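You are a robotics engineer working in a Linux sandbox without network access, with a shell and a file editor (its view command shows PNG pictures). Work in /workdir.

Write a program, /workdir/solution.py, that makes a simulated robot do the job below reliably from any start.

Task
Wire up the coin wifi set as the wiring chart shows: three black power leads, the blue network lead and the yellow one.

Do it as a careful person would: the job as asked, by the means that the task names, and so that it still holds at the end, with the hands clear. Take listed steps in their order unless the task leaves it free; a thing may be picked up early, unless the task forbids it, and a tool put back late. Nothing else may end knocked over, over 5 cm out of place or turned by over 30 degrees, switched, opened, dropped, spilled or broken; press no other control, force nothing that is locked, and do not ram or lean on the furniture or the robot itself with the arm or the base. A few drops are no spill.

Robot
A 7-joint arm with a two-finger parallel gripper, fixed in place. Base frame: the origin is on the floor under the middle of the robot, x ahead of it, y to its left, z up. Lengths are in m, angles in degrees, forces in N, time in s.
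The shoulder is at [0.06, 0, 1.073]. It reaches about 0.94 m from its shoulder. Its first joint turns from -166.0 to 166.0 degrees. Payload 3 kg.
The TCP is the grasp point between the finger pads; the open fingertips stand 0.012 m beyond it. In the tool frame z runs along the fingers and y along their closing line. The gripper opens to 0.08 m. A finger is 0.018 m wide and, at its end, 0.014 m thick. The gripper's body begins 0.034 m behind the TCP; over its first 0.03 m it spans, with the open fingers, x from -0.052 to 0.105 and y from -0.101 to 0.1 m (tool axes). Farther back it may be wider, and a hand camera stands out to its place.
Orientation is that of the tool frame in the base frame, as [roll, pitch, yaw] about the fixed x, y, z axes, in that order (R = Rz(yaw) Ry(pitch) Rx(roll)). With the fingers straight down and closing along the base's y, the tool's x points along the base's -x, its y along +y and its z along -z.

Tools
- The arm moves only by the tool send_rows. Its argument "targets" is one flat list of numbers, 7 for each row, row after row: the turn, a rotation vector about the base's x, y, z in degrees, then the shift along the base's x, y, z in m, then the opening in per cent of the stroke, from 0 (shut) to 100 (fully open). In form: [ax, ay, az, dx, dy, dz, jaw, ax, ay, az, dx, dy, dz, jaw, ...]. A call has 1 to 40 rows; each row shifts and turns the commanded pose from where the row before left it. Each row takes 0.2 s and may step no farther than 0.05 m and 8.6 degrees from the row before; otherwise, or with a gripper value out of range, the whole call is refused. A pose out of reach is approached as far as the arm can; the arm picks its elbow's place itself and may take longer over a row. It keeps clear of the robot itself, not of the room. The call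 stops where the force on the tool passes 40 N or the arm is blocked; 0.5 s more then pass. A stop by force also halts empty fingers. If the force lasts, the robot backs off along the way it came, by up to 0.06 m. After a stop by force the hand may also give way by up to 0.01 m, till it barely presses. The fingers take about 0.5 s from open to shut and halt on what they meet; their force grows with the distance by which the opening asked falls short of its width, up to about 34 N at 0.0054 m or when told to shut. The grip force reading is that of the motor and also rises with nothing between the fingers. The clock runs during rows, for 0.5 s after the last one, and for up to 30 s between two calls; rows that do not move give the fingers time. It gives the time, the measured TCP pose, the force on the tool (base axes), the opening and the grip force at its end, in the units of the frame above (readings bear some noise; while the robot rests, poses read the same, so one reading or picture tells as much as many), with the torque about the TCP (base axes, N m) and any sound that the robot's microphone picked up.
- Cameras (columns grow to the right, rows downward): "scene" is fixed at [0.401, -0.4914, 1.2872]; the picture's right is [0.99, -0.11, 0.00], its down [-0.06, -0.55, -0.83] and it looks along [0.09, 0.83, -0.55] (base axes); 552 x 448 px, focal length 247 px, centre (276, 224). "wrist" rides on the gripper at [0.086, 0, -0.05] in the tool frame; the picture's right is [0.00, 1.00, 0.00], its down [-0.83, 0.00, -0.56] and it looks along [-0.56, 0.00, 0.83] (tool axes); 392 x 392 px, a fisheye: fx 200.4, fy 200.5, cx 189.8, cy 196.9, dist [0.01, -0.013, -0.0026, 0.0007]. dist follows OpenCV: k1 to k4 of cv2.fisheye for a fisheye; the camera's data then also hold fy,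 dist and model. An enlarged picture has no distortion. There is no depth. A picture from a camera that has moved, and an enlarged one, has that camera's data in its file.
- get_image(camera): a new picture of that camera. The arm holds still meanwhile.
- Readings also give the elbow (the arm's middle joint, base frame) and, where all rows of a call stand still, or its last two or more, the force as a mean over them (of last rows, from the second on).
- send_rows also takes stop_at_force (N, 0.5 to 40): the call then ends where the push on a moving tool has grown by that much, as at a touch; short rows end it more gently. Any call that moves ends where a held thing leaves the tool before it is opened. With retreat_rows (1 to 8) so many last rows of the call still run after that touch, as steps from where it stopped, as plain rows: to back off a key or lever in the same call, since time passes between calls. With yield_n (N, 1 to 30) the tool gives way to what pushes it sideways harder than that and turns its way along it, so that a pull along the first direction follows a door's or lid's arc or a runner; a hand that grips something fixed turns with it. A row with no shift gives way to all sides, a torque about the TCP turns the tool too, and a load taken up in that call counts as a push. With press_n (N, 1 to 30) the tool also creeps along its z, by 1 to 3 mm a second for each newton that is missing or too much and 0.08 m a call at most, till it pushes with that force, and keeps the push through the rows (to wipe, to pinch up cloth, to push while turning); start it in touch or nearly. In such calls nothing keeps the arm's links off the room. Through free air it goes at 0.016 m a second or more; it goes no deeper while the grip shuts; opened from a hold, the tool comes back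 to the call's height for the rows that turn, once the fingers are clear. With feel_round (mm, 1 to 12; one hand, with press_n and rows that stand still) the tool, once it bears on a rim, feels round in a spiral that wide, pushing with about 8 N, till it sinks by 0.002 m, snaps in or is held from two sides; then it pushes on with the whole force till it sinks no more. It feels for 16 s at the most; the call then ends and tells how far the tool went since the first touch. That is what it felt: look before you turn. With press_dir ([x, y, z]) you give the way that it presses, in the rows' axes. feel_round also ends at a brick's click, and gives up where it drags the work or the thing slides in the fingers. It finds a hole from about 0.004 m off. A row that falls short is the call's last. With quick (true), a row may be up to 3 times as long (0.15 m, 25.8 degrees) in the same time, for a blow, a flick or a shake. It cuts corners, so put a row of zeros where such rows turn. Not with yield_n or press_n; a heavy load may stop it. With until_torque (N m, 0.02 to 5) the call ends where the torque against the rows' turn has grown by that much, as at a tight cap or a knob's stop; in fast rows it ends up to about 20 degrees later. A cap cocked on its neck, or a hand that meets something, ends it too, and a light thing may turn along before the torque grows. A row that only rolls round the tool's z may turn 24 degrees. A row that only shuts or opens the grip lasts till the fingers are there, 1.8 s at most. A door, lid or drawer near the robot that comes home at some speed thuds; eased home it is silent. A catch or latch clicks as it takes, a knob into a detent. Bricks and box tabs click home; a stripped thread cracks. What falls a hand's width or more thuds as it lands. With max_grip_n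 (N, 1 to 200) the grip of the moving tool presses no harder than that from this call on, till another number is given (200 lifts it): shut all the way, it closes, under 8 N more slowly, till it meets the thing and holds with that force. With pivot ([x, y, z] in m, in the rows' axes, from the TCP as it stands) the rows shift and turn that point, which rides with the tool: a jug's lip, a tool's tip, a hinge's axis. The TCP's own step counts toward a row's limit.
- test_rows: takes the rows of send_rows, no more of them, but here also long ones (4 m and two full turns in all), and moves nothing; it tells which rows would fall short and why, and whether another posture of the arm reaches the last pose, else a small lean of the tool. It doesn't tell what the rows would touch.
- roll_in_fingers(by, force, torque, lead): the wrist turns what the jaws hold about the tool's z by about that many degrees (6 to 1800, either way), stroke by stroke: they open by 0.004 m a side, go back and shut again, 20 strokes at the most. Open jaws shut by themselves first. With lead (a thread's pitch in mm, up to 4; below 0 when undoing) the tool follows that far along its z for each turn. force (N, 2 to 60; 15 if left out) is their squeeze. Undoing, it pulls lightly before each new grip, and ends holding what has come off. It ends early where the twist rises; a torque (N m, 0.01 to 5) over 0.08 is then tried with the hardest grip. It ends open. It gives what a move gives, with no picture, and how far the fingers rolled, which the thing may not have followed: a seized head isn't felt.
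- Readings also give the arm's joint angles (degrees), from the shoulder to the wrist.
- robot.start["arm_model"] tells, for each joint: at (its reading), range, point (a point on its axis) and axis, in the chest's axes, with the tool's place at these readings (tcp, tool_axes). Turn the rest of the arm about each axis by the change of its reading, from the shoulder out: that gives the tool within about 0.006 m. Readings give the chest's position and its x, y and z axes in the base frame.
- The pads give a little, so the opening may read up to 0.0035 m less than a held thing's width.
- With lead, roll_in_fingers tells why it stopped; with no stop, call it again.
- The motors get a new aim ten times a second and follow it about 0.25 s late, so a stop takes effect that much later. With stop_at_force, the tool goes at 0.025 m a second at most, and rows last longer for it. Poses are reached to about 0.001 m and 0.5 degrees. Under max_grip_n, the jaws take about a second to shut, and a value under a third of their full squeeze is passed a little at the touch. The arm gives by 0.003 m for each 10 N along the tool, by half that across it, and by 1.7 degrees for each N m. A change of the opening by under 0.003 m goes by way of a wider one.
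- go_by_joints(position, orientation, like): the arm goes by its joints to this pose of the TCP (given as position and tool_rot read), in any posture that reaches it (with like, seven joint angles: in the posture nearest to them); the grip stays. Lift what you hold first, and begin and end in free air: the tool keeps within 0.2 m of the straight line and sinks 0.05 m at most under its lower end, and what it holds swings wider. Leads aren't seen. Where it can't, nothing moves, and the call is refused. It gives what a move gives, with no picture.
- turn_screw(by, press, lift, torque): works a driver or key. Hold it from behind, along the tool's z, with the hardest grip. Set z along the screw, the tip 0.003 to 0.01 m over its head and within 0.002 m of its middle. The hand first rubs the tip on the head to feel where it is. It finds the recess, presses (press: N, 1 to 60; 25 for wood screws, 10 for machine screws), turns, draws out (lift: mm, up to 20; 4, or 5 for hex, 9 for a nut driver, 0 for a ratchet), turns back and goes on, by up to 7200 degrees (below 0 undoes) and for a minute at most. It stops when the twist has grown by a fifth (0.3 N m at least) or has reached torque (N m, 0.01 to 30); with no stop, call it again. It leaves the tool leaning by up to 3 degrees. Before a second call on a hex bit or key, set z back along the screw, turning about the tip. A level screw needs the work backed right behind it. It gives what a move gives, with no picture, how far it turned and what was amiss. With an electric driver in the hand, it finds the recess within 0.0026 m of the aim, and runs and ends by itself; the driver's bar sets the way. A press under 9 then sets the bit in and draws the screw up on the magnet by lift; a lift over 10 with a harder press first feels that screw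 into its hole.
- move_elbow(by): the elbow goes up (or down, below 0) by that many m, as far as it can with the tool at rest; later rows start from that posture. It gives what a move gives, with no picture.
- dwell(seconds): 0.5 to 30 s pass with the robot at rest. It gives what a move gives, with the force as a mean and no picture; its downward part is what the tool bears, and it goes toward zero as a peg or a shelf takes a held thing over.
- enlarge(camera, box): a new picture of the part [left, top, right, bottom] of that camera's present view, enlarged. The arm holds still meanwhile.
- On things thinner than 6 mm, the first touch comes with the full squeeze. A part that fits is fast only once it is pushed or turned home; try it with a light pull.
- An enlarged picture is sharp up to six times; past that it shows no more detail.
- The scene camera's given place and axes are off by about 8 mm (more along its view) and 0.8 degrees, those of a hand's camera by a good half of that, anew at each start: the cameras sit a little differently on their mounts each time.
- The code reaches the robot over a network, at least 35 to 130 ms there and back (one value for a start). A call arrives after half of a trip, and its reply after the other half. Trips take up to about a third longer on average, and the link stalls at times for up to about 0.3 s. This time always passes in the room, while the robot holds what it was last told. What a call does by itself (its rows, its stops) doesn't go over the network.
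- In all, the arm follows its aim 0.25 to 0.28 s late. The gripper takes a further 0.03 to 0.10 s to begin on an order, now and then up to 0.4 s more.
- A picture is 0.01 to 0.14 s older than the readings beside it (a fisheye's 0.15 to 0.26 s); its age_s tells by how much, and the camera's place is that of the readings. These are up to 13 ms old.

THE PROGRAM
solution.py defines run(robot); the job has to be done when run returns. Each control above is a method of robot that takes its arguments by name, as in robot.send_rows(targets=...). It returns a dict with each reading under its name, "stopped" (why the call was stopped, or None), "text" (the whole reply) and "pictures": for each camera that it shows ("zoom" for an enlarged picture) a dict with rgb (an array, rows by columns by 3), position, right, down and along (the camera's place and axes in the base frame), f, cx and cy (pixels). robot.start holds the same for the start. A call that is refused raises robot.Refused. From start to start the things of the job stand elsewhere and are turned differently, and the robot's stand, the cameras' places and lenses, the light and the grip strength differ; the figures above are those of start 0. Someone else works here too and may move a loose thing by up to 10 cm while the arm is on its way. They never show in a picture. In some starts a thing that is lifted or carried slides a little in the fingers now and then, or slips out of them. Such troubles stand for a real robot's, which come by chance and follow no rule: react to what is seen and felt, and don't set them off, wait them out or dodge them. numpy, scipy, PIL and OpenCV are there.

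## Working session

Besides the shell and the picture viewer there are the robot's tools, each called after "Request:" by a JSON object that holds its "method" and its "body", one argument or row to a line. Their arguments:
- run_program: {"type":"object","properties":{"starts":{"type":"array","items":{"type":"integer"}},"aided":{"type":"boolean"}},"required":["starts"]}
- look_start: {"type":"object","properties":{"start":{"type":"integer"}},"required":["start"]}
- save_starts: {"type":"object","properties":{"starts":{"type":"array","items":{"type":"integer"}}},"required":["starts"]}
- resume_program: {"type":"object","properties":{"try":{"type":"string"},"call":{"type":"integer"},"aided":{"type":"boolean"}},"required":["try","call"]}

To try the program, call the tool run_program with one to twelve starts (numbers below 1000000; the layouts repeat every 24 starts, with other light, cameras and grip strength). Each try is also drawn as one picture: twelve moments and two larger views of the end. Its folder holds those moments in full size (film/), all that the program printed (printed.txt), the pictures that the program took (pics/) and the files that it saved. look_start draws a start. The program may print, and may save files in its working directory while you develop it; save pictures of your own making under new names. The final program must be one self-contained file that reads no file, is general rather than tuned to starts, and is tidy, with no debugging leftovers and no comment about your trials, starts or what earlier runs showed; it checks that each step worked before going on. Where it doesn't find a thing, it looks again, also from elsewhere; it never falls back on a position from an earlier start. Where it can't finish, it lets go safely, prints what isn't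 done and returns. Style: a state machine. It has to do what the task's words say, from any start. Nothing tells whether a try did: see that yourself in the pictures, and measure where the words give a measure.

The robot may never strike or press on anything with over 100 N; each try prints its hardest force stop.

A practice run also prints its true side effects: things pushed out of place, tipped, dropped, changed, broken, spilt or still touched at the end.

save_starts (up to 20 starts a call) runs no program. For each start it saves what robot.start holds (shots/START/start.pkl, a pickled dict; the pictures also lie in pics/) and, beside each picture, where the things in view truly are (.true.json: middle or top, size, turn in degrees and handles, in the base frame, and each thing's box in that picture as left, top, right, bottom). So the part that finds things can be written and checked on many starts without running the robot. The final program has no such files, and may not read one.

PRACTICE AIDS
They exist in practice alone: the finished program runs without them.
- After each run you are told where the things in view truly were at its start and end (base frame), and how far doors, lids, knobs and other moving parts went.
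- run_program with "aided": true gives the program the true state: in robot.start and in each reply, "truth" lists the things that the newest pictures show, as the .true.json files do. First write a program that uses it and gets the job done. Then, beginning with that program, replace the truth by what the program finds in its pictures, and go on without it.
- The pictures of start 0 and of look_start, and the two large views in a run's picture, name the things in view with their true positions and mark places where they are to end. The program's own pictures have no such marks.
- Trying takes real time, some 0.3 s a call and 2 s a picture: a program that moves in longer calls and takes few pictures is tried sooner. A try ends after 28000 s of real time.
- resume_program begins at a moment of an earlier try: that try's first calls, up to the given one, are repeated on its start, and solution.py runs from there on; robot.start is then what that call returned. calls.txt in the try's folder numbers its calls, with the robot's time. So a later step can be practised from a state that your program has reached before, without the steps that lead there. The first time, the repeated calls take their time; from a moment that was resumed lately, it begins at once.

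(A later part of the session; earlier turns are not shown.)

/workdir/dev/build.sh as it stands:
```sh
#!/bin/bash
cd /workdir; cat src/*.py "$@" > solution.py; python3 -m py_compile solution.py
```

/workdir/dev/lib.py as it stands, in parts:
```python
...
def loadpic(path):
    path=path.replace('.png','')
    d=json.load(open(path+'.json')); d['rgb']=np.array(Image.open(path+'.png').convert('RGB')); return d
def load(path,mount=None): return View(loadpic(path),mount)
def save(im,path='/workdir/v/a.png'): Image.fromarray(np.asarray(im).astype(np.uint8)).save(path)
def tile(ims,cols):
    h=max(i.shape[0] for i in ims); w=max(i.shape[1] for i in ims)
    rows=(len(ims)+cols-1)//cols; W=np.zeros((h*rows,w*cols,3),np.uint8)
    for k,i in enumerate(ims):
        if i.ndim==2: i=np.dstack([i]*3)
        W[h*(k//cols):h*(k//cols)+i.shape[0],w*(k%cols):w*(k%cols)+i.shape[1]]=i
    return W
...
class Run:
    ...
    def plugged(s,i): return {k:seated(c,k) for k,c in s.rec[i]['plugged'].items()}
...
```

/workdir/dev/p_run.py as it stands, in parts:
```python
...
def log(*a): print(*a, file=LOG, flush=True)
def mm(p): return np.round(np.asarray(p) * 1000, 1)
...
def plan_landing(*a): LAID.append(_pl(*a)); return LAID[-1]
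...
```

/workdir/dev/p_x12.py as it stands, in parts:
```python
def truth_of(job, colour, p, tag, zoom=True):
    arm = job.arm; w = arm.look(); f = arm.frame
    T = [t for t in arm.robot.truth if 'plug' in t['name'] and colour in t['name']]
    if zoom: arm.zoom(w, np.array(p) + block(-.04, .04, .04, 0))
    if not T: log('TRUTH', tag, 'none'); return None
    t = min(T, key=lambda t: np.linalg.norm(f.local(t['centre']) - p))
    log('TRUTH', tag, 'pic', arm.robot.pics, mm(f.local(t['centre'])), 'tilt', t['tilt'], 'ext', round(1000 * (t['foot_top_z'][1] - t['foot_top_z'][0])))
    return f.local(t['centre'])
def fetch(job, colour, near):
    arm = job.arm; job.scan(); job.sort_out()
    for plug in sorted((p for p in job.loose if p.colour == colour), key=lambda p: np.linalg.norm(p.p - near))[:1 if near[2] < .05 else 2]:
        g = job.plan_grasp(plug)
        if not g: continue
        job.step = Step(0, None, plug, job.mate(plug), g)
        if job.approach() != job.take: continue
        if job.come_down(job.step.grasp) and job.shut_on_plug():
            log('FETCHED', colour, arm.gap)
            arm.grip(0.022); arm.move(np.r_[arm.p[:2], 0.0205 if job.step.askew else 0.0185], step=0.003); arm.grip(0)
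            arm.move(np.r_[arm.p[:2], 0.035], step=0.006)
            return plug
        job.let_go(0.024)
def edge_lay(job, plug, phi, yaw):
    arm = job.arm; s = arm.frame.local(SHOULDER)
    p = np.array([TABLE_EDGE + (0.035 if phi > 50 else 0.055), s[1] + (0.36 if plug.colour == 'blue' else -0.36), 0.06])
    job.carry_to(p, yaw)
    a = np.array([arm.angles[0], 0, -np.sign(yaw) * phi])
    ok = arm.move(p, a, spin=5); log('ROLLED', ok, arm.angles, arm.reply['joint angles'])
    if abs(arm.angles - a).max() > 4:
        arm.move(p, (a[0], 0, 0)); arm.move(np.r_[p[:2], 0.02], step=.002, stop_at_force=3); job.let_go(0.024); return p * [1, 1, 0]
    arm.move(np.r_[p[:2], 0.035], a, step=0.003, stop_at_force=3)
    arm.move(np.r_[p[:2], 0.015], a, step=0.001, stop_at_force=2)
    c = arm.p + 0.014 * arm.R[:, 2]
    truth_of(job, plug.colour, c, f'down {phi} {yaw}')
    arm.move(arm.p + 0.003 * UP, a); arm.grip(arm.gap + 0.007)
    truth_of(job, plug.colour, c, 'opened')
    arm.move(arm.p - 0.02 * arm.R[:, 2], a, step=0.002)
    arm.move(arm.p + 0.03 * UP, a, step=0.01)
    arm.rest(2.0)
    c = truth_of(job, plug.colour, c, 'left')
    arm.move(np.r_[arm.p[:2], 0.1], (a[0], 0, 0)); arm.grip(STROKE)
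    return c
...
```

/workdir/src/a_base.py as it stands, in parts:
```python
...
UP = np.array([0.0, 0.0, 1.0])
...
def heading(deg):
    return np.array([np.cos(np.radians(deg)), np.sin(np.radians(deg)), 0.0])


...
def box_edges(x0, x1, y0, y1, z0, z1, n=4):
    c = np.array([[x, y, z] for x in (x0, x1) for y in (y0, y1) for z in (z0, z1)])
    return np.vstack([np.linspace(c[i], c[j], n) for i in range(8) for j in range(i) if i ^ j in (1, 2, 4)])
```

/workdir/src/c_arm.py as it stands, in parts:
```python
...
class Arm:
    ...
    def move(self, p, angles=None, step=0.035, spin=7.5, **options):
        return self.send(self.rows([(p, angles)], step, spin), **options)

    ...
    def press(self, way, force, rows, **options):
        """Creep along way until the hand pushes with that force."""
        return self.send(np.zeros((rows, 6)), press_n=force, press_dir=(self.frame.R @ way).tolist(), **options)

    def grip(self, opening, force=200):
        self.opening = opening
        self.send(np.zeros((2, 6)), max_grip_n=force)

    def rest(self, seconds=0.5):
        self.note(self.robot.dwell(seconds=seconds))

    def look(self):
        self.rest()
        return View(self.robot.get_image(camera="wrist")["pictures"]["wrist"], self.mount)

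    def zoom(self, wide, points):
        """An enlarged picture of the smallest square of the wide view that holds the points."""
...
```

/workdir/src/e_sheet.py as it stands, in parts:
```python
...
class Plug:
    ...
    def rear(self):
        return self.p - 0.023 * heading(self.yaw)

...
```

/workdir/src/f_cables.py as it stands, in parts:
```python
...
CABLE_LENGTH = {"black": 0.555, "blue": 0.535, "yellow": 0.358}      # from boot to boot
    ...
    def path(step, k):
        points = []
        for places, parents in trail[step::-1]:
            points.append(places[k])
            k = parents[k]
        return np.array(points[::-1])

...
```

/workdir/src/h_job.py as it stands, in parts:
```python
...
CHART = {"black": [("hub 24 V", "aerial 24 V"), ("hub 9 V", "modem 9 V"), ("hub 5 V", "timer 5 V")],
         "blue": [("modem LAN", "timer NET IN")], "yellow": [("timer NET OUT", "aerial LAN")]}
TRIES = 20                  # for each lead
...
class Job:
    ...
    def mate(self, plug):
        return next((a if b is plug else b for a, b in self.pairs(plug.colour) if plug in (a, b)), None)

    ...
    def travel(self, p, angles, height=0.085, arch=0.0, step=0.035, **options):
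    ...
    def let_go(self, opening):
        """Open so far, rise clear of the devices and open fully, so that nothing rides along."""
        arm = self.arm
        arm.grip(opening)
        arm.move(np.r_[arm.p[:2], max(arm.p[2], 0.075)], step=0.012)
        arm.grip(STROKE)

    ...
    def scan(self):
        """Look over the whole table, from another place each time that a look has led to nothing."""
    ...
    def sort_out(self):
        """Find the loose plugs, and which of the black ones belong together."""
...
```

Request:
{"method": "run_program", "body": {
  "starts": [25,26,28,30,32,38,40,44],
  "aided": true
}}

```text
start 25: the program ran to its end; ended at 418 s after 364 calls; force stops 0; side effects: none; picture: runs/027_start25/film.png
truly, at the start (base frame, m): power lead middle [0.255, 0.695, 0.743]; power plug middle [0.364, 0.576, 0.746], turned -130.0 degrees; power plug middle [0.39, 0.606, 0.746], turned -130.0 degrees; power lead middle [0.581, 0.304, 0.742]; power plug middle [0.443, 0.389, 0.746], turned 51.0 degrees; power plug middle [0.468, 0.42, 0.746], turned 51.0 degrees; power lead middle [0.149, 0.658, 0.742]; power plug middle [0.257, 0.538, 0.746], turned -131.0 degrees; power plug middle [0.283, 0.569, 0.746], turned -131.0 degrees; blue network lead middle [0.33, 0.607, 0.742]; blue network plug middle [0.44, 0.493, 0.746], turned -129.0 degrees; blue network plug middle [0.465, 0.524, 0.746], turned -129.0 degrees; yellow network lead middle [0.611, 0.403, 0.743]; yellow network plug middle [0.505, 0.444, 0.746], turned 59.0 degrees; yellow network plug middle [0.526, 0.478, 0.746], turned 59.0 degrees
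truly, at the end (base frame, m): power lead middle [0.238, 0.673, 0.744]; power plug middle [0.359, 0.577, 0.746], turned -112.0 degrees; power plug middle [0.39, 0.606, 0.746], turned -131.0 degrees; power lead middle [0.578, 0.301, 0.742]; power plug middle [0.443, 0.389, 0.746], turned 51.0 degrees; power plug middle [0.468, 0.42, 0.746], turned 51.0 degrees; power lead middle [0.149, 0.658, 0.742]; power plug middle [0.257, 0.538, 0.746], turned -131.0 degrees; power plug middle [0.283, 0.569, 0.746], turned -131.0 degrees; blue network lead middle [0.121, 0.586, 0.735]; blue network plug middle [0.163, 0.548, 0.746], turned 144.0 degrees; yellow network lead middle [0.686, 0.16, 0.745]; yellow network plug middle [0.656, 0.167, 0.75], turned -77.0 degrees; yellow network plug middle [0.648, 0.289, 0.746], turned 21.0 degrees
Not done: the black lead from hub 24 V to aerial 24 V.
Not done: the black lead from hub 9 V to modem 9 V.
Not done: the black lead from hub 5 V to timer 5 V.
Not done: the blue lead from modem LAN to timer NET IN.
Not done: the yellow lead from timer NET OUT to aerial LAN.
plugged 0 tries [0, 0, 0, 0, 0]

start 26: the program ran to its end; ended at 443 s after 355 calls; force stops 0; side effects: none; picture: runs/027_start26/film.png
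truly, at the start (base frame, m): power lead middle [0.319, 0.554, 0.742]; power plug middle [0.442, 0.45, 0.746], turned -123.0 degrees; power plug middle [0.464, 0.483, 0.746], turned -123.0 degrees; power lead middle [0.448, 0.164, 0.739]; power plug middle [0.384, 0.312, 0.746], turned 15.0 degrees; power plug middle [0.423, 0.323, 0.746], turned 15.0 degrees; power lead middle [0.1, 0.545, 0.742]; power plug middle [0.214, 0.427, 0.746], turned -129.0 degrees; power plug middle [0.232, 0.459, 0.746], turned -123.0 degrees; blue network lead middle [0.122, 0.579, 0.744]; blue network plug middle [0.26, 0.501, 0.746], turned -118.0 degrees; blue network plug middle [0.275, 0.538, 0.746], turned -112.0 degrees; yellow network lead middle [0.389, 0.318, 0.743]; yellow network plug middle [0.346, 0.423, 0.746], turned 12.0 degrees; yellow network plug middle [0.385, 0.432, 0.746], turned 12.0 degrees
truly, at the end (base frame, m): power lead middle [0.319, 0.553, 0.742]; power plug middle [0.442, 0.449, 0.746], turned -121.0 degrees; power plug middle [0.464, 0.483, 0.746], turned -122.0 degrees; power lead middle [0.479, 0.108, 0.738]; power plug middle [0.429, 0.252, 0.746], turned 0.0 degrees; power plug middle [0.45, 0.27, 0.746], turned 16.0 degrees; power lead middle [0.145, 0.692, 0.747]; power plug middle [0.181, 0.557, 0.746], turned -2.0 degrees; power plug middle [0.2, 0.532, 0.747], turned 13.0 degrees; blue network lead middle [0.185, 0.441, 0.737]; blue network plug middle [0.226, 0.608, 0.748], turned 173.0 degrees; blue network plug middle [0.099, 0.562, 0.748], turned -169.0 degrees; yellow network lead middle [0.502, 0.098, 0.745]; yellow network plug middle [0.627, 0.067, 0.752], turned 44.0 degrees; yellow network plug middle [0.481, 0.237, 0.746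], turned -179.0 degrees
Not done: the black lead from hub 24 V to aerial 24 V.
Not done: the black lead from hub 9 V to modem 9 V.
Not done: the black lead from hub 5 V to timer 5 V.
Not done: the blue lead from modem LAN to timer NET IN.
Not done: the yellow lead from timer NET OUT to aerial LAN.
plugged 0 tries [0, 0, 0, 0, 0]

start 28: the program ran to its end; ended at 425 s after 359 calls; force stops 0; side effects: none; picture: runs/027_start28/film.png
truly, at the start (base frame, m): power lead middle [0.282, 0.608, 0.742]; power plug middle [0.398, 0.492, 0.746], turned -114.0 degrees; power plug middle [0.415, 0.529, 0.746], turned -114.0 degrees; power lead middle [0.526, 0.224, 0.742]; power plug middle [0.39, 0.312, 0.746], turned 50.0 degrees; power plug middle [0.416, 0.343, 0.746], turned 50.0 degrees; power lead middle [0.222, 0.477, 0.742]; power plug middle [0.307, 0.349, 0.746], turned -155.0 degrees; power plug middle [0.343, 0.366, 0.746], turned -155.0 degrees; blue network lead middle [0.156, 0.645, 0.742]; blue network plug middle [0.259, 0.524, 0.746], turned -132.0 degrees; blue network plug middle [0.286, 0.554, 0.746], turned -132.0 degrees; yellow network lead middle [0.576, 0.347, 0.743]; yellow network plug middle [0.471, 0.391, 0.746], turned 57.0 degrees; yellow network plug middle [0.493, 0.424, 0.746], turned 57.0 degrees
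truly, at the end (base frame, m): power lead middle [0.282, 0.608, 0.742]; power plug middle [0.398, 0.492, 0.746], turned -115.0 degrees; power plug middle [0.415, 0.529, 0.746], turned -114.0 degrees; power lead middle [0.525, 0.224, 0.742]; power plug middle [0.39, 0.312, 0.746], turned 50.0 degrees; power plug middle [0.416, 0.343, 0.746], turned 50.0 degrees; power lead middle [0.222, 0.477, 0.742]; power plug middle [0.307, 0.349, 0.746], turned -155.0 degrees; power plug middle [0.343, 0.366, 0.746], turned -155.0 degrees; blue network lead middle [0.046, 0.496, 0.654]; blue network plug middle [0.083, 0.575, 0.746], turned -33.0 degrees; blue network plug middle [0.111, 0.545, 0.75], turned -19.0 degrees; yellow network lead middle [0.632, 0.074, 0.743]; yellow network plug middle [0.618, 0.053, 0.747], turned -130.0 degrees; yellow network plug middle [0.604, 0.201, 0.746], turned 34.0 degrees
Not done: the black lead from hub 24 V to aerial 24 V.
Not done: the black lead from hub 9 V to modem 9 V.
Not done: the black lead from hub 5 V to timer 5 V.
Not done: the blue lead from modem LAN to timer NET IN.
Not done: the yellow lead from timer NET OUT to aerial LAN.
plugged 0 tries [0, 0, 0, 0, 0]

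start 30: the program ran to its end; ended at 456 s after 381 calls; force stops 0; side effects: none; picture: runs/027_start30/film.png
truly, at the start (base frame, m): power lead middle [0.329, 0.663, 0.742]; power plug middle [0.409, 0.533, 0.746], turned -157.0 degrees; power plug middle [0.446, 0.548, 0.746], turned -157.0 degrees; power lead middle [0.653, 0.274, 0.742]; power plug middle [0.526, 0.373, 0.746], turned 45.0 degrees; power plug middle [0.554, 0.401, 0.746], turned 45.0 degrees; power lead middle [0.218, 0.54, 0.742]; power plug middle [0.309, 0.414, 0.746], turned -149.0 degrees; power plug middle [0.344, 0.435, 0.746], turned -149.0 degrees; blue network lead middle [0.205, 0.664, 0.742]; blue network plug middle [0.288, 0.528, 0.746], turned -141.0 degrees; blue network plug middle [0.319, 0.553, 0.746], turned -141.0 degrees; yellow network lead middle [0.602, 0.407, 0.743]; yellow network plug middle [0.508, 0.472, 0.746], turned 45.0 degrees; yellow network plug middle [0.536, 0.5, 0.746], turned 45.0 degrees
truly, at the end (base frame, m): power lead middle [0.335, 0.666, 0.742]; power plug middle [0.409, 0.535, 0.746], turned -169.0 degrees; power plug middle [0.446, 0.548, 0.746], turned -157.0 degrees; power lead middle [0.652, 0.272, 0.742]; power plug middle [0.526, 0.373, 0.746], turned 45.0 degrees; power plug middle [0.554, 0.4, 0.746], turned 42.0 degrees; power lead middle [0.203, 0.522, 0.742]; power plug middle [0.308, 0.414, 0.746], turned -133.0 degrees; power plug middle [0.344, 0.435, 0.746], turned -146.0 degrees; blue network lead middle [0.241, 0.601, 0.745]; blue network plug middle [0.16, 0.531, 0.746], turned -172.0 degrees; blue network plug middle [0.147, 0.598, 0.752], turned -8.0 degrees; yellow network lead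 middle [0.685, 0.162, 0.745]; yellow network plug middle [0.649, 0.155, 0.749], turned -72.0 degrees; yellow network plug middle [0.659, 0.305, 0.746], turned 14.0 degrees
Not done: the black lead from hub 24 V to aerial 24 V.
Not done: the black lead from hub 9 V to modem 9 V.
Not done: the black lead from hub 5 V to timer 5 V.
Not done: the blue lead from modem LAN to timer NET IN.
Not done: the yellow lead from timer NET OUT to aerial LAN.
plugged 0 tries [0, 0, 0, 0, 0]

start 32: the program ran to its end; ended at 429 s after 355 calls; force stops 0; side effects: none; picture: runs/027_start32/film.png
truly, at the start (base frame, m): power lead middle [0.56, 0.326, 0.742]; power plug middle [0.523, 0.169, 0.746], turned 174.0 degrees; power plug middle [0.563, 0.165, 0.746], turned 174.0 degrees; power lead middle [0.53, -0.206, 0.742]; power plug middle [0.436, -0.074, 0.746], turned 30.0 degrees; power plug middle [0.459, -0.062, 0.746], turned 29.0 degrees; power lead middle [0.488, 0.179, 0.745]; power plug middle [0.407, 0.042, 0.746], turned 158.0 degrees; power plug middle [0.445, 0.027, 0.746], turned 158.0 degrees; blue network lead middle [0.399, 0.317, 0.742]; blue network plug middle [0.418, 0.16, 0.746], turned -166.0 degrees; blue network plug middle [0.457, 0.169, 0.746], turned -166.0 degrees; yellow network lead middle [0.539, -0.079, 0.743]; yellow network plug middle [0.513, 0.031, 0.746], turned 4.0 degrees; yellow network plug middle [0.553, 0.035, 0.746], turned 3.0 degrees
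truly, at the end (base frame, m): power lead middle [0.55, 0.33, 0.742]; power plug middle [0.46, 0.186, 0.746], turned 161.0 degrees; power plug middle [0.563, 0.165, 0.746], turned 174.0 degrees; power lead middle [0.527, -0.208, 0.742]; power plug middle [0.436, -0.074, 0.746], turned 30.0 degrees; power plug middle [0.459, -0.065, 0.746], turned 21.0 degrees; power lead middle [0.417, 0.262, 0.746]; power plug middle [0.398, 0.115, 0.746], turned -168.0 degrees; power plug middle [0.467, 0.096, 0.746], turned -177.0 degrees; blue network lead middle [0.406, 0.379, 0.759]; blue network plug middle [0.506, 0.331, 0.746], turned -35.0 degrees; blue network plug middle [0.391, 0.351, 0.751], turned -157.0 degrees; yellow network lead middle [0.457, -0.295, 0.743]; yellow network plug middle [0.406, -0.335, 0.75], turned -119.0 degrees; yellow network plug middle [0.513, -0.143, 0.746], turned -24.0 degrees
Not done: the black lead from hub 24 V to aerial 24 V.
Not done: the black lead from hub 9 V to modem 9 V.
Not done: the black lead from hub 5 V to timer 5 V.
Not done: the blue lead from modem LAN to timer NET IN.
Not done: the yellow lead from timer NET OUT to aerial LAN.
plugged 0 tries [0, 0, 0, 0, 0]

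start 38: the program ran to its end; ended at 438 s after 378 calls; force stops 1, the hardest at 40 N; side effects: none; picture: runs/027_start38/film.png
truly, at the start (base frame, m): power lead middle [0.348, 0.641, 0.743]; power plug middle [0.445, 0.512, 0.746], turned -137.0 degrees; power plug middle [0.476, 0.54, 0.746], turned -135.0 degrees; power lead middle [0.451, 0.277, 0.742]; power plug middle [0.336, 0.391, 0.746], turned 38.0 degrees; power plug middle [0.368, 0.415, 0.746], turned 38.0 degrees; power lead middle [0.116, 0.638, 0.742]; power plug middle [0.204, 0.502, 0.746], turned -140.0 degrees; power plug middle [0.235, 0.528, 0.746], turned -140.0 degrees; blue network lead middle [0.296, 0.653, 0.744]; blue network plug middle [0.318, 0.499, 0.746], turned -163.0 degrees; blue network plug middle [0.362, 0.505, 0.746], turned -159.0 degrees; yellow network lead middle [0.625, 0.395, 0.743]; yellow network plug middle [0.523, 0.445, 0.746], turned 53.0 degrees; yellow network plug middle [0.547, 0.477, 0.746], turned 53.0 degrees
truly, at the end (base frame, m): power lead middle [0.345, 0.636, 0.743]; power plug middle [0.447, 0.511, 0.746], turned -128.0 degrees; power plug middle [0.475, 0.541, 0.746], turned -133.0 degrees; power lead middle [0.451, 0.277, 0.742]; power plug middle [0.336, 0.391, 0.746], turned 38.0 degrees; power plug middle [0.368, 0.415, 0.746], turned 38.0 degrees; power lead middle [0.111, 0.634, 0.742]; power plug middle [0.18, 0.484, 0.746], turned -140.0 degrees; power plug middle [0.235, 0.528, 0.746], turned -141.0 degrees; blue network lead middle [0.227, 0.65, 0.746]; blue network plug middle [0.164, 0.534, 0.746], turned -170.0 degrees; blue network plug middle [0.152, 0.591, 0.751], turned 24.0 degrees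; yellow network lead middle [0.563, 0.157, 0.748]; yellow network plug middle [0.63, 0.098, 0.747], turned -168.0 degrees; yellow network plug middle [0.662, 0.091, 0.748], turned -122.0 degrees
Not done: the black lead from hub 24 V to aerial 24 V.
Not done: the black lead from hub 9 V to modem 9 V.
Not done: the black lead from hub 5 V to timer 5 V.
Not done: the blue lead from modem LAN to timer NET IN.
Not done: the yellow lead from timer NET OUT to aerial LAN.
plugged 0 tries [0, 0, 0, 0, 0]

start 40: the program ran to its end; ended at 453 s after 352 calls; force stops 0; side effects: none; picture: runs/027_start40/film.png
truly, at the start (base frame, m): power lead middle [0.136, 0.722, 0.742]; power plug middle [0.196, 0.572, 0.746], turned -151.0 degrees; power plug middle [0.231, 0.592, 0.746], turned -151.0 degrees; power lead middle [0.458, 0.218, 0.742]; power plug middle [0.352, 0.34, 0.746], turned 34.0 degrees; power plug middle [0.385, 0.362, 0.746], turned 34.0 degrees; power lead middle [0.174, 0.547, 0.745]; power plug middle [0.308, 0.46, 0.746], turned -114.0 degrees; power plug middle [0.324, 0.497, 0.746], turned -114.0 degrees; blue network lead middle [0.08, 0.563, 0.742]; blue network plug middle [0.207, 0.468, 0.746], turned -119.0 degrees; blue network plug middle [0.227, 0.503, 0.746], turned -119.0 degrees; yellow network lead middle [0.481, 0.318, 0.743]; yellow network plug middle [0.417, 0.412, 0.746], turned 24.0 degrees; yellow network plug middle [0.453, 0.429, 0.746], turned 24.0 degrees
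truly, at the end (base frame, m): power lead middle [0.136, 0.722, 0.742]; power plug middle [0.196, 0.572, 0.746], turned -151.0 degrees; power plug middle [0.231, 0.592, 0.746], turned -151.0 degrees; power lead middle [0.458, 0.218, 0.742]; power plug middle [0.352, 0.34, 0.746], turned 34.0 degrees; power plug middle [0.385, 0.362, 0.746], turned 34.0 degrees; power lead middle [0.188, 0.571, 0.744]; power plug middle [0.307, 0.459, 0.746], turned -124.0 degrees; power plug middle [0.324, 0.497, 0.746], turned -114.0 degrees; blue network lead middle [0.059, 0.571, 0.743]; blue network plug middle [0.139, 0.516, 0.747], turned -36.0 degrees; blue network plug middle [0.219, 0.519, 0.749], turned -132.0 degrees; yellow network lead middle [0.503, 0.002, 0.74]; yellow network plug middle [0.587, 0.034, 0.747], turned -107.0 degrees; yellow network plug middle [0.577, 0.087, 0.746], turned -29.0 degrees
Not done: the black lead from hub 24 V to aerial 24 V.
Not done: the black lead from hub 9 V to modem 9 V.
Not done: the black lead from hub 5 V to timer 5 V.
Not done: the blue lead from modem LAN to timer NET IN.
Not done: the yellow lead from timer NET OUT to aerial LAN.
plugged 0 tries [0, 0, 0, 0, 0]

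start 44: the program ran to its end; ended at 309 s after 278 calls; force stops 0; side effects: none; picture: runs/027_start44/film.png
truly, at the start (base frame, m): power lead middle [0.179, 0.665, 0.742]; power plug middle [0.271, 0.539, 0.746], turned -149.0 degrees; power plug middle [0.306, 0.56, 0.746], turned -149.0 degrees; power lead middle [0.408, 0.215, 0.742]; power plug middle [0.331, 0.357, 0.746], turned 21.0 degrees; power plug middle [0.368, 0.372, 0.746], turned 21.0 degrees; power lead middle [0.123, 0.508, 0.742]; power plug middle [0.214, 0.393, 0.746], turned -160.0 degrees; power plug middle [0.252, 0.407, 0.746], turned -160.0 degrees; blue network lead middle [0.114, 0.646, 0.742]; blue network plug middle [0.173, 0.51, 0.746], turned -168.0 degrees; blue network plug middle [0.213, 0.518, 0.746], turned -168.0 degrees; yellow network lead middle [0.444, 0.417, 0.743]; yellow network plug middle [0.336, 0.453, 0.746], turned 61.0 degrees; yellow network plug middle [0.355, 0.488, 0.746], turned 61.0 degrees
truly, at the end (base frame, m): power lead middle [0.18, 0.665, 0.742]; power plug middle [0.271, 0.539, 0.746], turned -149.0 degrees; power plug middle [0.306, 0.56, 0.746], turned -149.0 degrees; power lead middle [0.408, 0.215, 0.742]; power plug middle [0.331, 0.357, 0.746], turned 21.0 degrees; power plug middle [0.368, 0.372, 0.746], turned 21.0 degrees; power lead middle [0.123, 0.506, 0.742]; power plug middle [0.215, 0.393, 0.746], turned -161.0 degrees; power plug middle [0.252, 0.407, 0.746], turned -160.0 degrees; blue network lead middle [0.041, 0.651, 0.747]; blue network plug middle [0.091, 0.51, 0.75], turned -154.0 degrees; blue network plug middle [0.072, 0.498, 0.748], turned -168.0 degrees; yellow network lead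 middle [0.578, -0.02, 0.742]; yellow network plug middle [0.589, 0.016, 0.75], turned -125.0 degrees; yellow network plug middle [0.592, 0.098, 0.746], turned 8.0 degrees
Not done: the black lead from hub 24 V to aerial 24 V.
Not done: the black lead from hub 9 V to modem 9 V.
Not done: the black lead from hub 5 V to timer 5 V.
Not done: the blue lead from modem LAN to timer NET IN.
Not done: the yellow lead from timer NET OUT to aerial LAN.
plugged 0 tries [0, 0, 0, 0, 0]
```

```bash
cd /workdir && for d in runs/027*; do echo "== $d"; grep -E 'SURVEYED|MESSED|FETCHED|TRUTH|ROLLED|Traceback|Error' $d/log.txt | python3 -c "
import sys,re
out=''
for l in sys.stdin:
    l=l.strip()
    if l.startswith('FETCHED'): print(out); out=l[8:]
    elif l.startswith('ROLLED'): out+=' '+l[7:11]
    elif l.startswith('TRUTH'):
        m=re.match(r'TRUTH (.*) pic (\d+) \[(.*)\] tilt (\d+) ext (\d+)',l)
        out+= f' | {m[1]} p{m[2]} z{m[3].split()[2]} t{m[4]} e{m[5]}' if m else l
    else: out+=' '+l
print(out)
"; done
```

```text
== runs/027_start25
 SURVEYED 65 [-0.7  0.   0.3] MESSED blue 180
yellow 0.014 True | down 65 90 p44 z19.3 t90 e20 | opened p46 z9.3 t90 e18 | left p48 z9.3 t90 e18
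yellow 0.0174 True | down 65 90 p63 z19.3 t90 e18 | opened p65 z9.3 t90 e18 | left p67 z9.3 t90 e18
yellow 0.0179 True | down 65 -90 p82 z18.3 t88 e21 | opened p84 z10.3 t90 e19 | left p86 z10.3 t90 e19
blue 0.0138 True | down 65 -90 p101 z54.3 t90 e19 | opened p103 z6.3 t90 e12 | left p105 z6.3 t90 e12
blue 0.0145 True | down 65 -90 p120 z49.3 t89 e20 | opened p122 z51.3 t97 e23 | left p124 z51.3 t97 e23
blue 0.0142 True | down 65 90 p139 z22.3 t87 e21 | opened p141 z6.3 t90 e12 | left p143 z6.3 t90 e12
== runs/027_start26
 SURVEYED 65 [-0.7  0.1  0.3] MESSED blue 231
yellow 0.0142 True | down 65 90 p44 z18.3 t90 e19 | opened p46 z20.3 t107 e30 | left p48 z7.3 t90 e15
yellow 0.0113 True | down 65 90 p63 z17.3 t90 e17 | opened p65 z6.3 t90 e15 | left p67 z8.3 t81 e22
yellow 0.0114 True | down 65 -90 p82 z17.3 t87 e20 | opened p84 z11.3 t76 e31 | left p86 z11.3 t76 e31
blue 0.0142 True
blue 0.0141 True
blue 0.0139 True | down 65 90 p127 z18.3 t90 e18 | opened p129 z7.3 t80 e20 | left p131 z7.3 t80 e20
== runs/027_start28
 SURVEYED 65 [-0.7  0.1  0.3] MESSED blue 150
yellow 0.0141 True | down 65 90 p44 z19.4 t91 e19 | opened p46 z6.4 t87 e15 | left p48 z6.4 t87 e15
yellow 0.0143 True | down 65 90 p63 z18.4 t90 e19 | opened p65 z6.4 t87 e15 | left p67 z6.4 t87 e15
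yellow 0.0143 True | down 65 -90 p82 z18.4 t93 e21 | opened p84 z6.4 t84 e17 | left p86 z6.4 t84 e17
blue 0.0143 True
blue 0.0145 True
blue 0.0141 True | down 65 90 p127 z18.4 t92 e21 | opened p129 z9.4 t88 e20 | left p131 z9.4 t88 e20
== runs/027_start30
 SURVEYED 65 [-0.7  0.   0.3] MESSED blue 75
yellow 0.0145 True | down 65 90 p44 z19.6 t91 e19 | opened p46 z7.6 t88 e17 | left p48 z7.6 t88 e17
yellow 0.0165 True | down 65 90 p63 z19.6 t89 e19 | opened p65 z8.6 t90 e17 | left p67 z8.6 t90 e17
yellow 0.0169 True | down 65 -90 p82 z17.6 t87 e22 | opened p84 z8.6 t90 e18 | left p86 z8.6 t90 e18
blue 0.0144 True | down 65 -90 p101 z48.6 t90 e19 | opened p103 z5.6 t89 e13 | left p105 z5.6 t89 e13
blue 0.0142 True | down 65 -90 p120 z37.6 t90 e19 | opened p122 z9.6 t79 e24 | left p124 z9.6 t79 e24
blue 0.0142 True | down 65 90 p139 z19.6 t85 e23 | opened p141 z11.6 t79 e24 | left p143 z11.6 t79 e24
== runs/027_start32
 SURVEYED 45 [-0.6  0.1  0.3] MESSED blue 153
yellow 0.0142 True | down 45 90 p44 z13.2 t90 e19 | opened p46 z8.2 t90 e17 | left p48 z8.2 t90 e17
yellow 0.0166 True | down 45 90 p63 z13.2 t90 e19 | opened p65 z8.2 t90 e18 | left p67 z8.2 t90 e18
yellow 0.0171 True | down 45 -90 p82 z12.2 t89 e20 | opened p84 z9.2 t92 e20 | left p86 z9.2 t92 e20
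blue 0.0144 True | down 45 -90 p101 z14.2 t91 e20 | opened p103 z15.2 t64 e39 | left p105 z10.2 t77 e28
blue 0.0144 True | down 45 -90 p120 z15.2 t81 e26 | opened p122 z10.2 t77 e27 | left p124 z10.2 t77 e28
== runs/027_start38
 SURVEYED 45 [-0.7  0.   0.3] MESSED blue 60
yellow 0.0141 True | down 45 90 p44 z15.7 t90 e19 | opened p46 z6.7 t84 e16 | left p48 z6.7 t84 e16
yellow 0.0139 True | down 45 90 p63 z15.7 t87 e22 | opened p65 z6.7 t84 e17 | left p67 z6.7 t84 e17
yellow 0.014 True | down 45 -90 p82 z23.7 t90 e19 | opened p84 z8.7 t76 e23 | left p86 z7.7 t79 e21
blue 0.0114 True | down 45 -90 p101 z12.7 t93 e21 | opened p103 z9.7 t90 e19 | left p105 z5.7 t91 e13
blue 0.0142 True | down 45 -90 p120 z18.7 t90 e19 | opened p122 z10.7 t96 e20 | left p124 z11.7 t91 e17
blue 0.0142 True | down 45 90 p139 z18.7 t82 e26 | opened p141 z10.7 t84 e22 | left p143 z10.7 t84 e22
== runs/027_start40
 SURVEYED 65 [-0.6 -0.   0.3] MESSED blue 162
yellow 0.0139 True | down 65 90 p44 z18.3 t90 e20 | opened p46 z6.3 t83 e18 | left p48 z6.3 t83 e18
yellow 0.0142 True | down 65 90 p63 z18.3 t87 e21 | opened p65 z6.3 t83 e18 | left p67 z6.3 t83 e18
yellow 0.0145 True | down 65 -90 p82 z18.3 t88 e21 | opened p84 z7.3 t81 e20 | left p86 z6.3 t83 e18
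blue 0.0142 True
blue 0.0144 True
blue 0.0143 True | down 65 90 p127 z18.3 t90 e19 | opened p129 z6.3 t90 e13 | left p131 z6.3 t90 e13
== runs/027_start44
 SURVEYED 45 [-0.6 -0.   0.3] MESSED blue 141
yellow 0.0145 True | down 45 90 p44 z14.4 t90 e19 | opened p46 z6.4 t86 e15 | left p48 z6.4 t86 e15
yellow 0.0143 True | down 45 90 p63 z14.4 t88 e21 | opened p65 z6.4 t86 e15 | left p67 z6.4 t86 e15
yellow 0.0146 True | down 45 -90 p82 z15.4 t88 e21 | opened p84 z9.4 t94 e18 | left p86 z9.4 t94 e18
blue 0.0144 True
```

```bash
cd /workdir && cat > /tmp/c.py <<'EOF'
exec(open('/workdir/dev/lib.py').read())
ims=[]
for n,ps in [('027_start25',(44,48,67,86)),('027_start26',(44,48,67,86)),('027_start28',(44,48,67,86))]:
    r=Run(n) if os.path.exists(glob.glob(f'/workdir/runs/{n}')[0]+'/rec.pkl') else None
    d=f'/workdir/runs/{n}'
    files=[f for f in sorted(glob.glob(d+'/pics/*.png'),key=lambda f:int(os.path.basename(f).split('_')[0])) if not os.path.basename(f).startswith('000')]
    for p in ps: ims.append(loadpic(files[p-1])['rgb'])
    ims.append(loadpic(files[ps[1]-2])['rgb'])
save(tile(ims,5))
EOF
python3 /tmp/c.py
```

```text
(no output)
```

View /workdir/v/a.png

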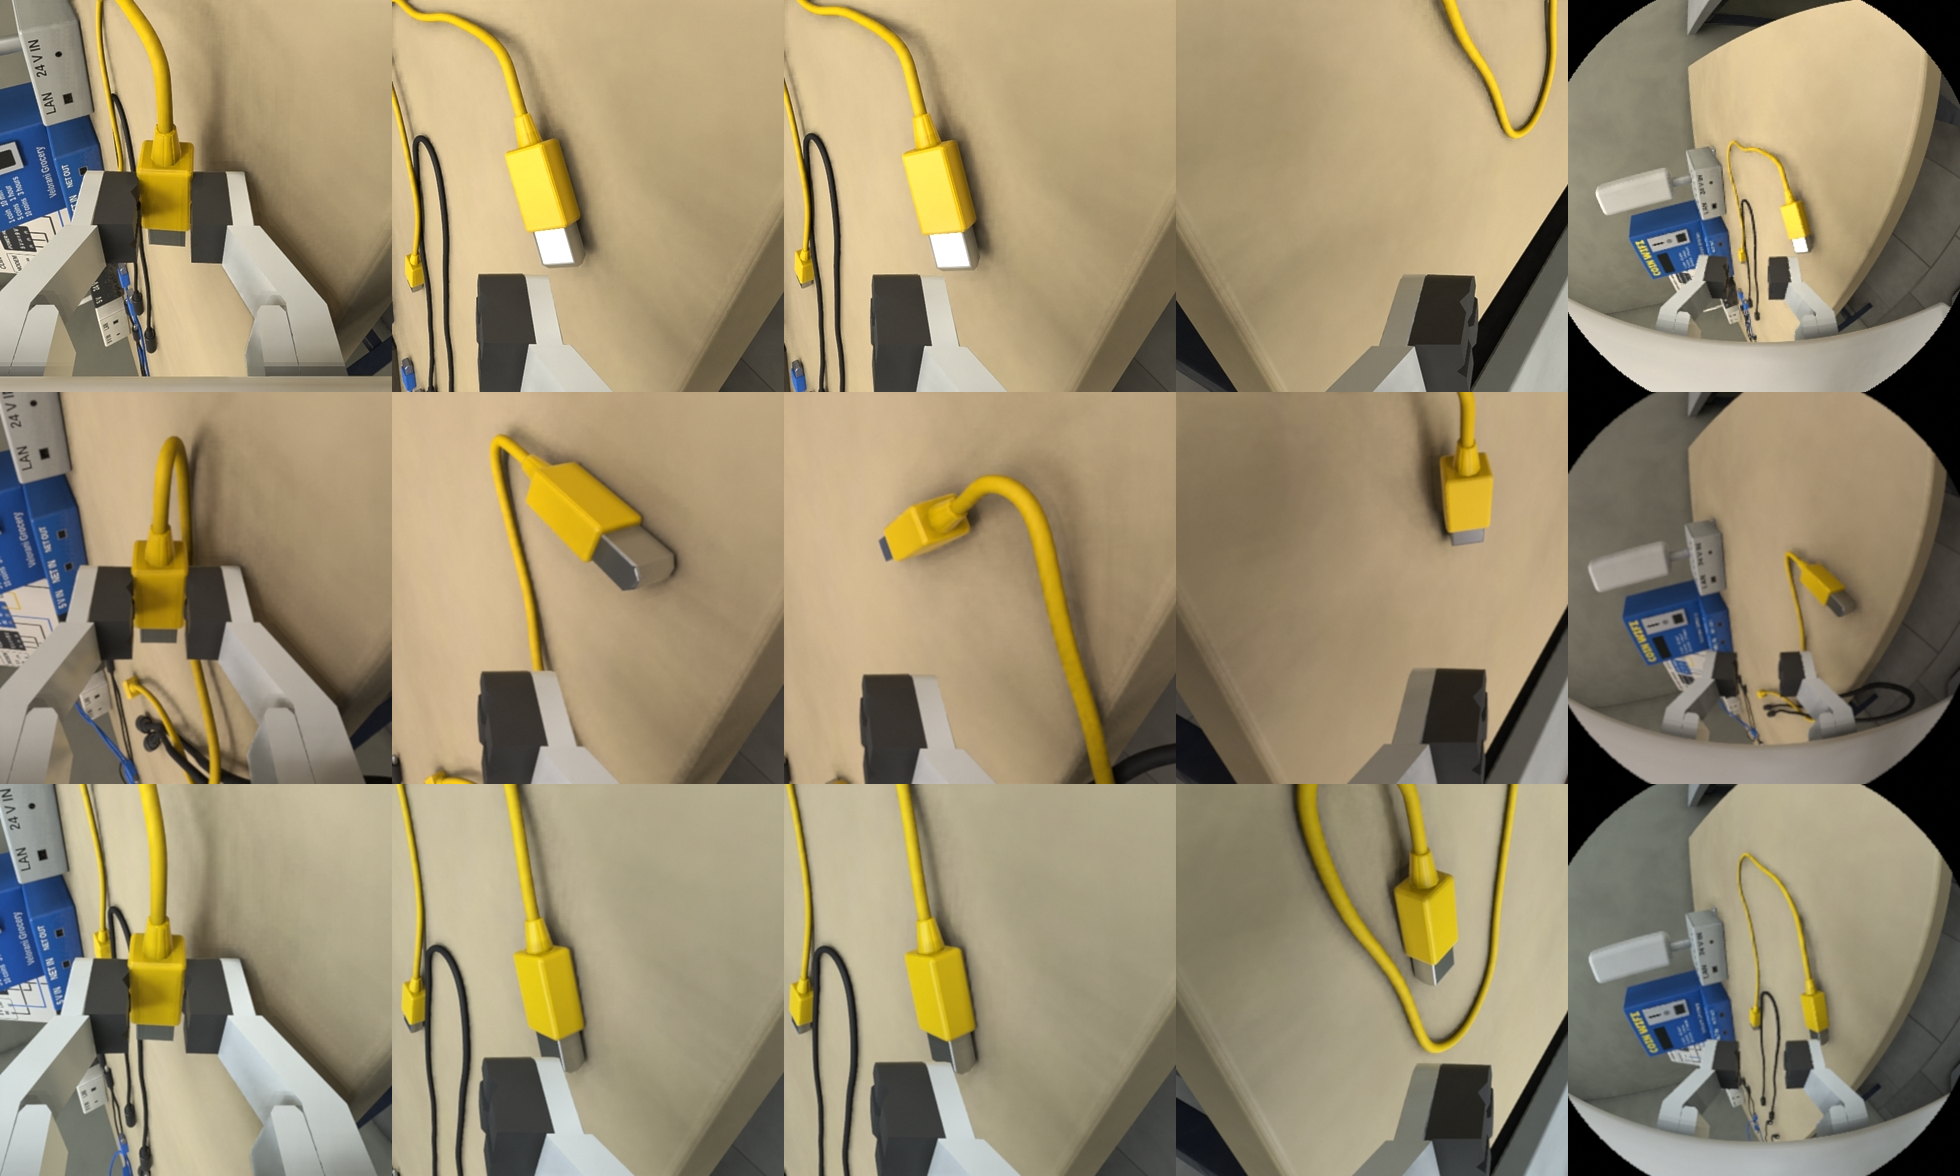

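```bash
cd /workdir && python3 - <<'EOF'
import pickle
d=pickle.load(open('shots/0/start.pkl','rb')); print(d['arm_model'])
EOF
python3 - <<'EOF'
s=open('/workdir/dev/p_x12.py').read()
head=s[:s.index('def edge_lay')].replace("arm.grip(0.022); arm.move(np.r_[arm.p[:2], 0.0205 if job.step.askew else 0.0185], step=0.003); arm.grip(0)\n            ","")
open('/workdir/dev/p_x13.py','w').write(head+'''
def curl(job, plug, variant):
    arm, step, L = job.arm, job.step, CABLE_LENGTH[plug.colour]
    anchor = step.mate.rear()[:2] - [0.01, 0]
    laid = job.plan_landing(step, plug, anchor, 0.72 * L)
    yaw, u = laid.yaw, heading(laid.yaw)
    height, pitch = dict(a=(0.7, -55), b=(0.95, -10), c=(0.95, -50), d=(0.35, -60))[variant]
    top = np.r_[anchor, height * L] + (0.12 if height > 0.9 else 0.3) * L * u
    top[0] = min(top[0], -0.13)
    if height > 0.9: top[2] = 0.025 + np.sqrt((L - 0.03) ** 2 - np.sum((top[:2] - anchor) ** 2))
    ok = job.travel(np.r_[top[:2], 0.14], (yaw, 0, 0), step=0.02)
    a = np.array([arm.angles[0], pitch, 0])
    ok = ok and arm.move(top - 0.05 * UP, a, step=0.02) and arm.move(top, a, step=0.005, stop_at_force=2.5)
    if height > 0.9:
        z = arm.p[2]; arm.press(UP, 2, 40); log('TAUT', mm(top), mm([z, arm.p[2]]), arm.force)
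    arm.rest(1.0); log('TOP', ok, mm(arm.p), arm.angles, arm.reply['joint angles'])
    arm.zoom(arm.look(), arm.p + box_edges(-.05, .05, -.03, .03, 0.006, .04) @ arm.R.T)
    a = np.array([a[0], -45, 15])
    arm.move(np.r_[laid.p[:2], 0.05], a, step=0.015)
    arm.move(np.r_[laid.p[:2], 0.031], a, step=0.002, stop_at_force=2)
    truth_of(job, plug.colour, laid.p, 'down')
    job.let_go(0.03)
    return truth_of(job, plug.colour, laid.p, 'left')
def resume(job):
    arm = job.arm; state = job.find_devices
    while state != job.choose: state = state()
    variant = 'abcd'[int(arm.reply['clock'] * 10 + abs(arm.reply['contact_force'][0]) * 10) % 4]
    log('SURVEYED', variant)
    out = arm.robot.r.test_rows(targets=[0, 8, 0, 0, 0, 0, 50] * 20); log('TEST', out)
    for colour in ('yellow', 'blue'):
        for w in job.tries: job.tries[w] = 0 if w in CHART[colour] else TRIES
        state = job.scan
        while state and state != job.finish and not any(p.colour == colour for p in job.plugged.values()): state = state()
        near = np.array([-0.3, 0.1, 0.1])
        for k in range(5):
            plug = fetch(job, colour, near)
            if not plug or job.step.mate not in job.plugged.values(): break
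            curl(job, plug, variant)
    job.scan(); job.sort_out()
    return job.finish
''')
EOF
dev/build.sh dev/p_run.py dev/p_x13.py
```

```text
{'at': [62.59, -34.74, 0.61, 156.68, 0.41, 58.06, 62.87], 'range': [[-164.0, 164.0], [-99.0, 99.0], [-164.0, 164.0], [6.0, 174.0], [-164.0, 164.0], [-33.0, 179.0], [-209.0, 119.0]], 'point': [[0.06, 0.0, 0.0], [0.06, 0.0, 0.0], [-0.0229, -0.1598, 0.2597], [0.0075, -0.0993, 0.3067], [0.1755, 0.2299, 0.1735], [0.1755, 0.2299, 0.1735], [0.2156, 0.3082, 0.0665]], 'axis': [[0.0, 0.0, 1.0], [-0.8877, 0.4604, 0.0], [-0.2623, -0.5058, 0.8218], [-0.8917, 0.4526, -0.0061], [0.3869, 0.7552, -0.5291], [-0.89, 0.456, 0.0001], [-0.0001, 0.0, -1.0]], 'slides': [False, False, False, False, False, False, False], 'tcp': [0.2156, 0.3082, -0.0335], 'tool_axes': [[-1.0, 0.0001, 0.0001], [0.0001, 1.0, 0.0], [-0.0001, 0.0, -1.0]]}
```

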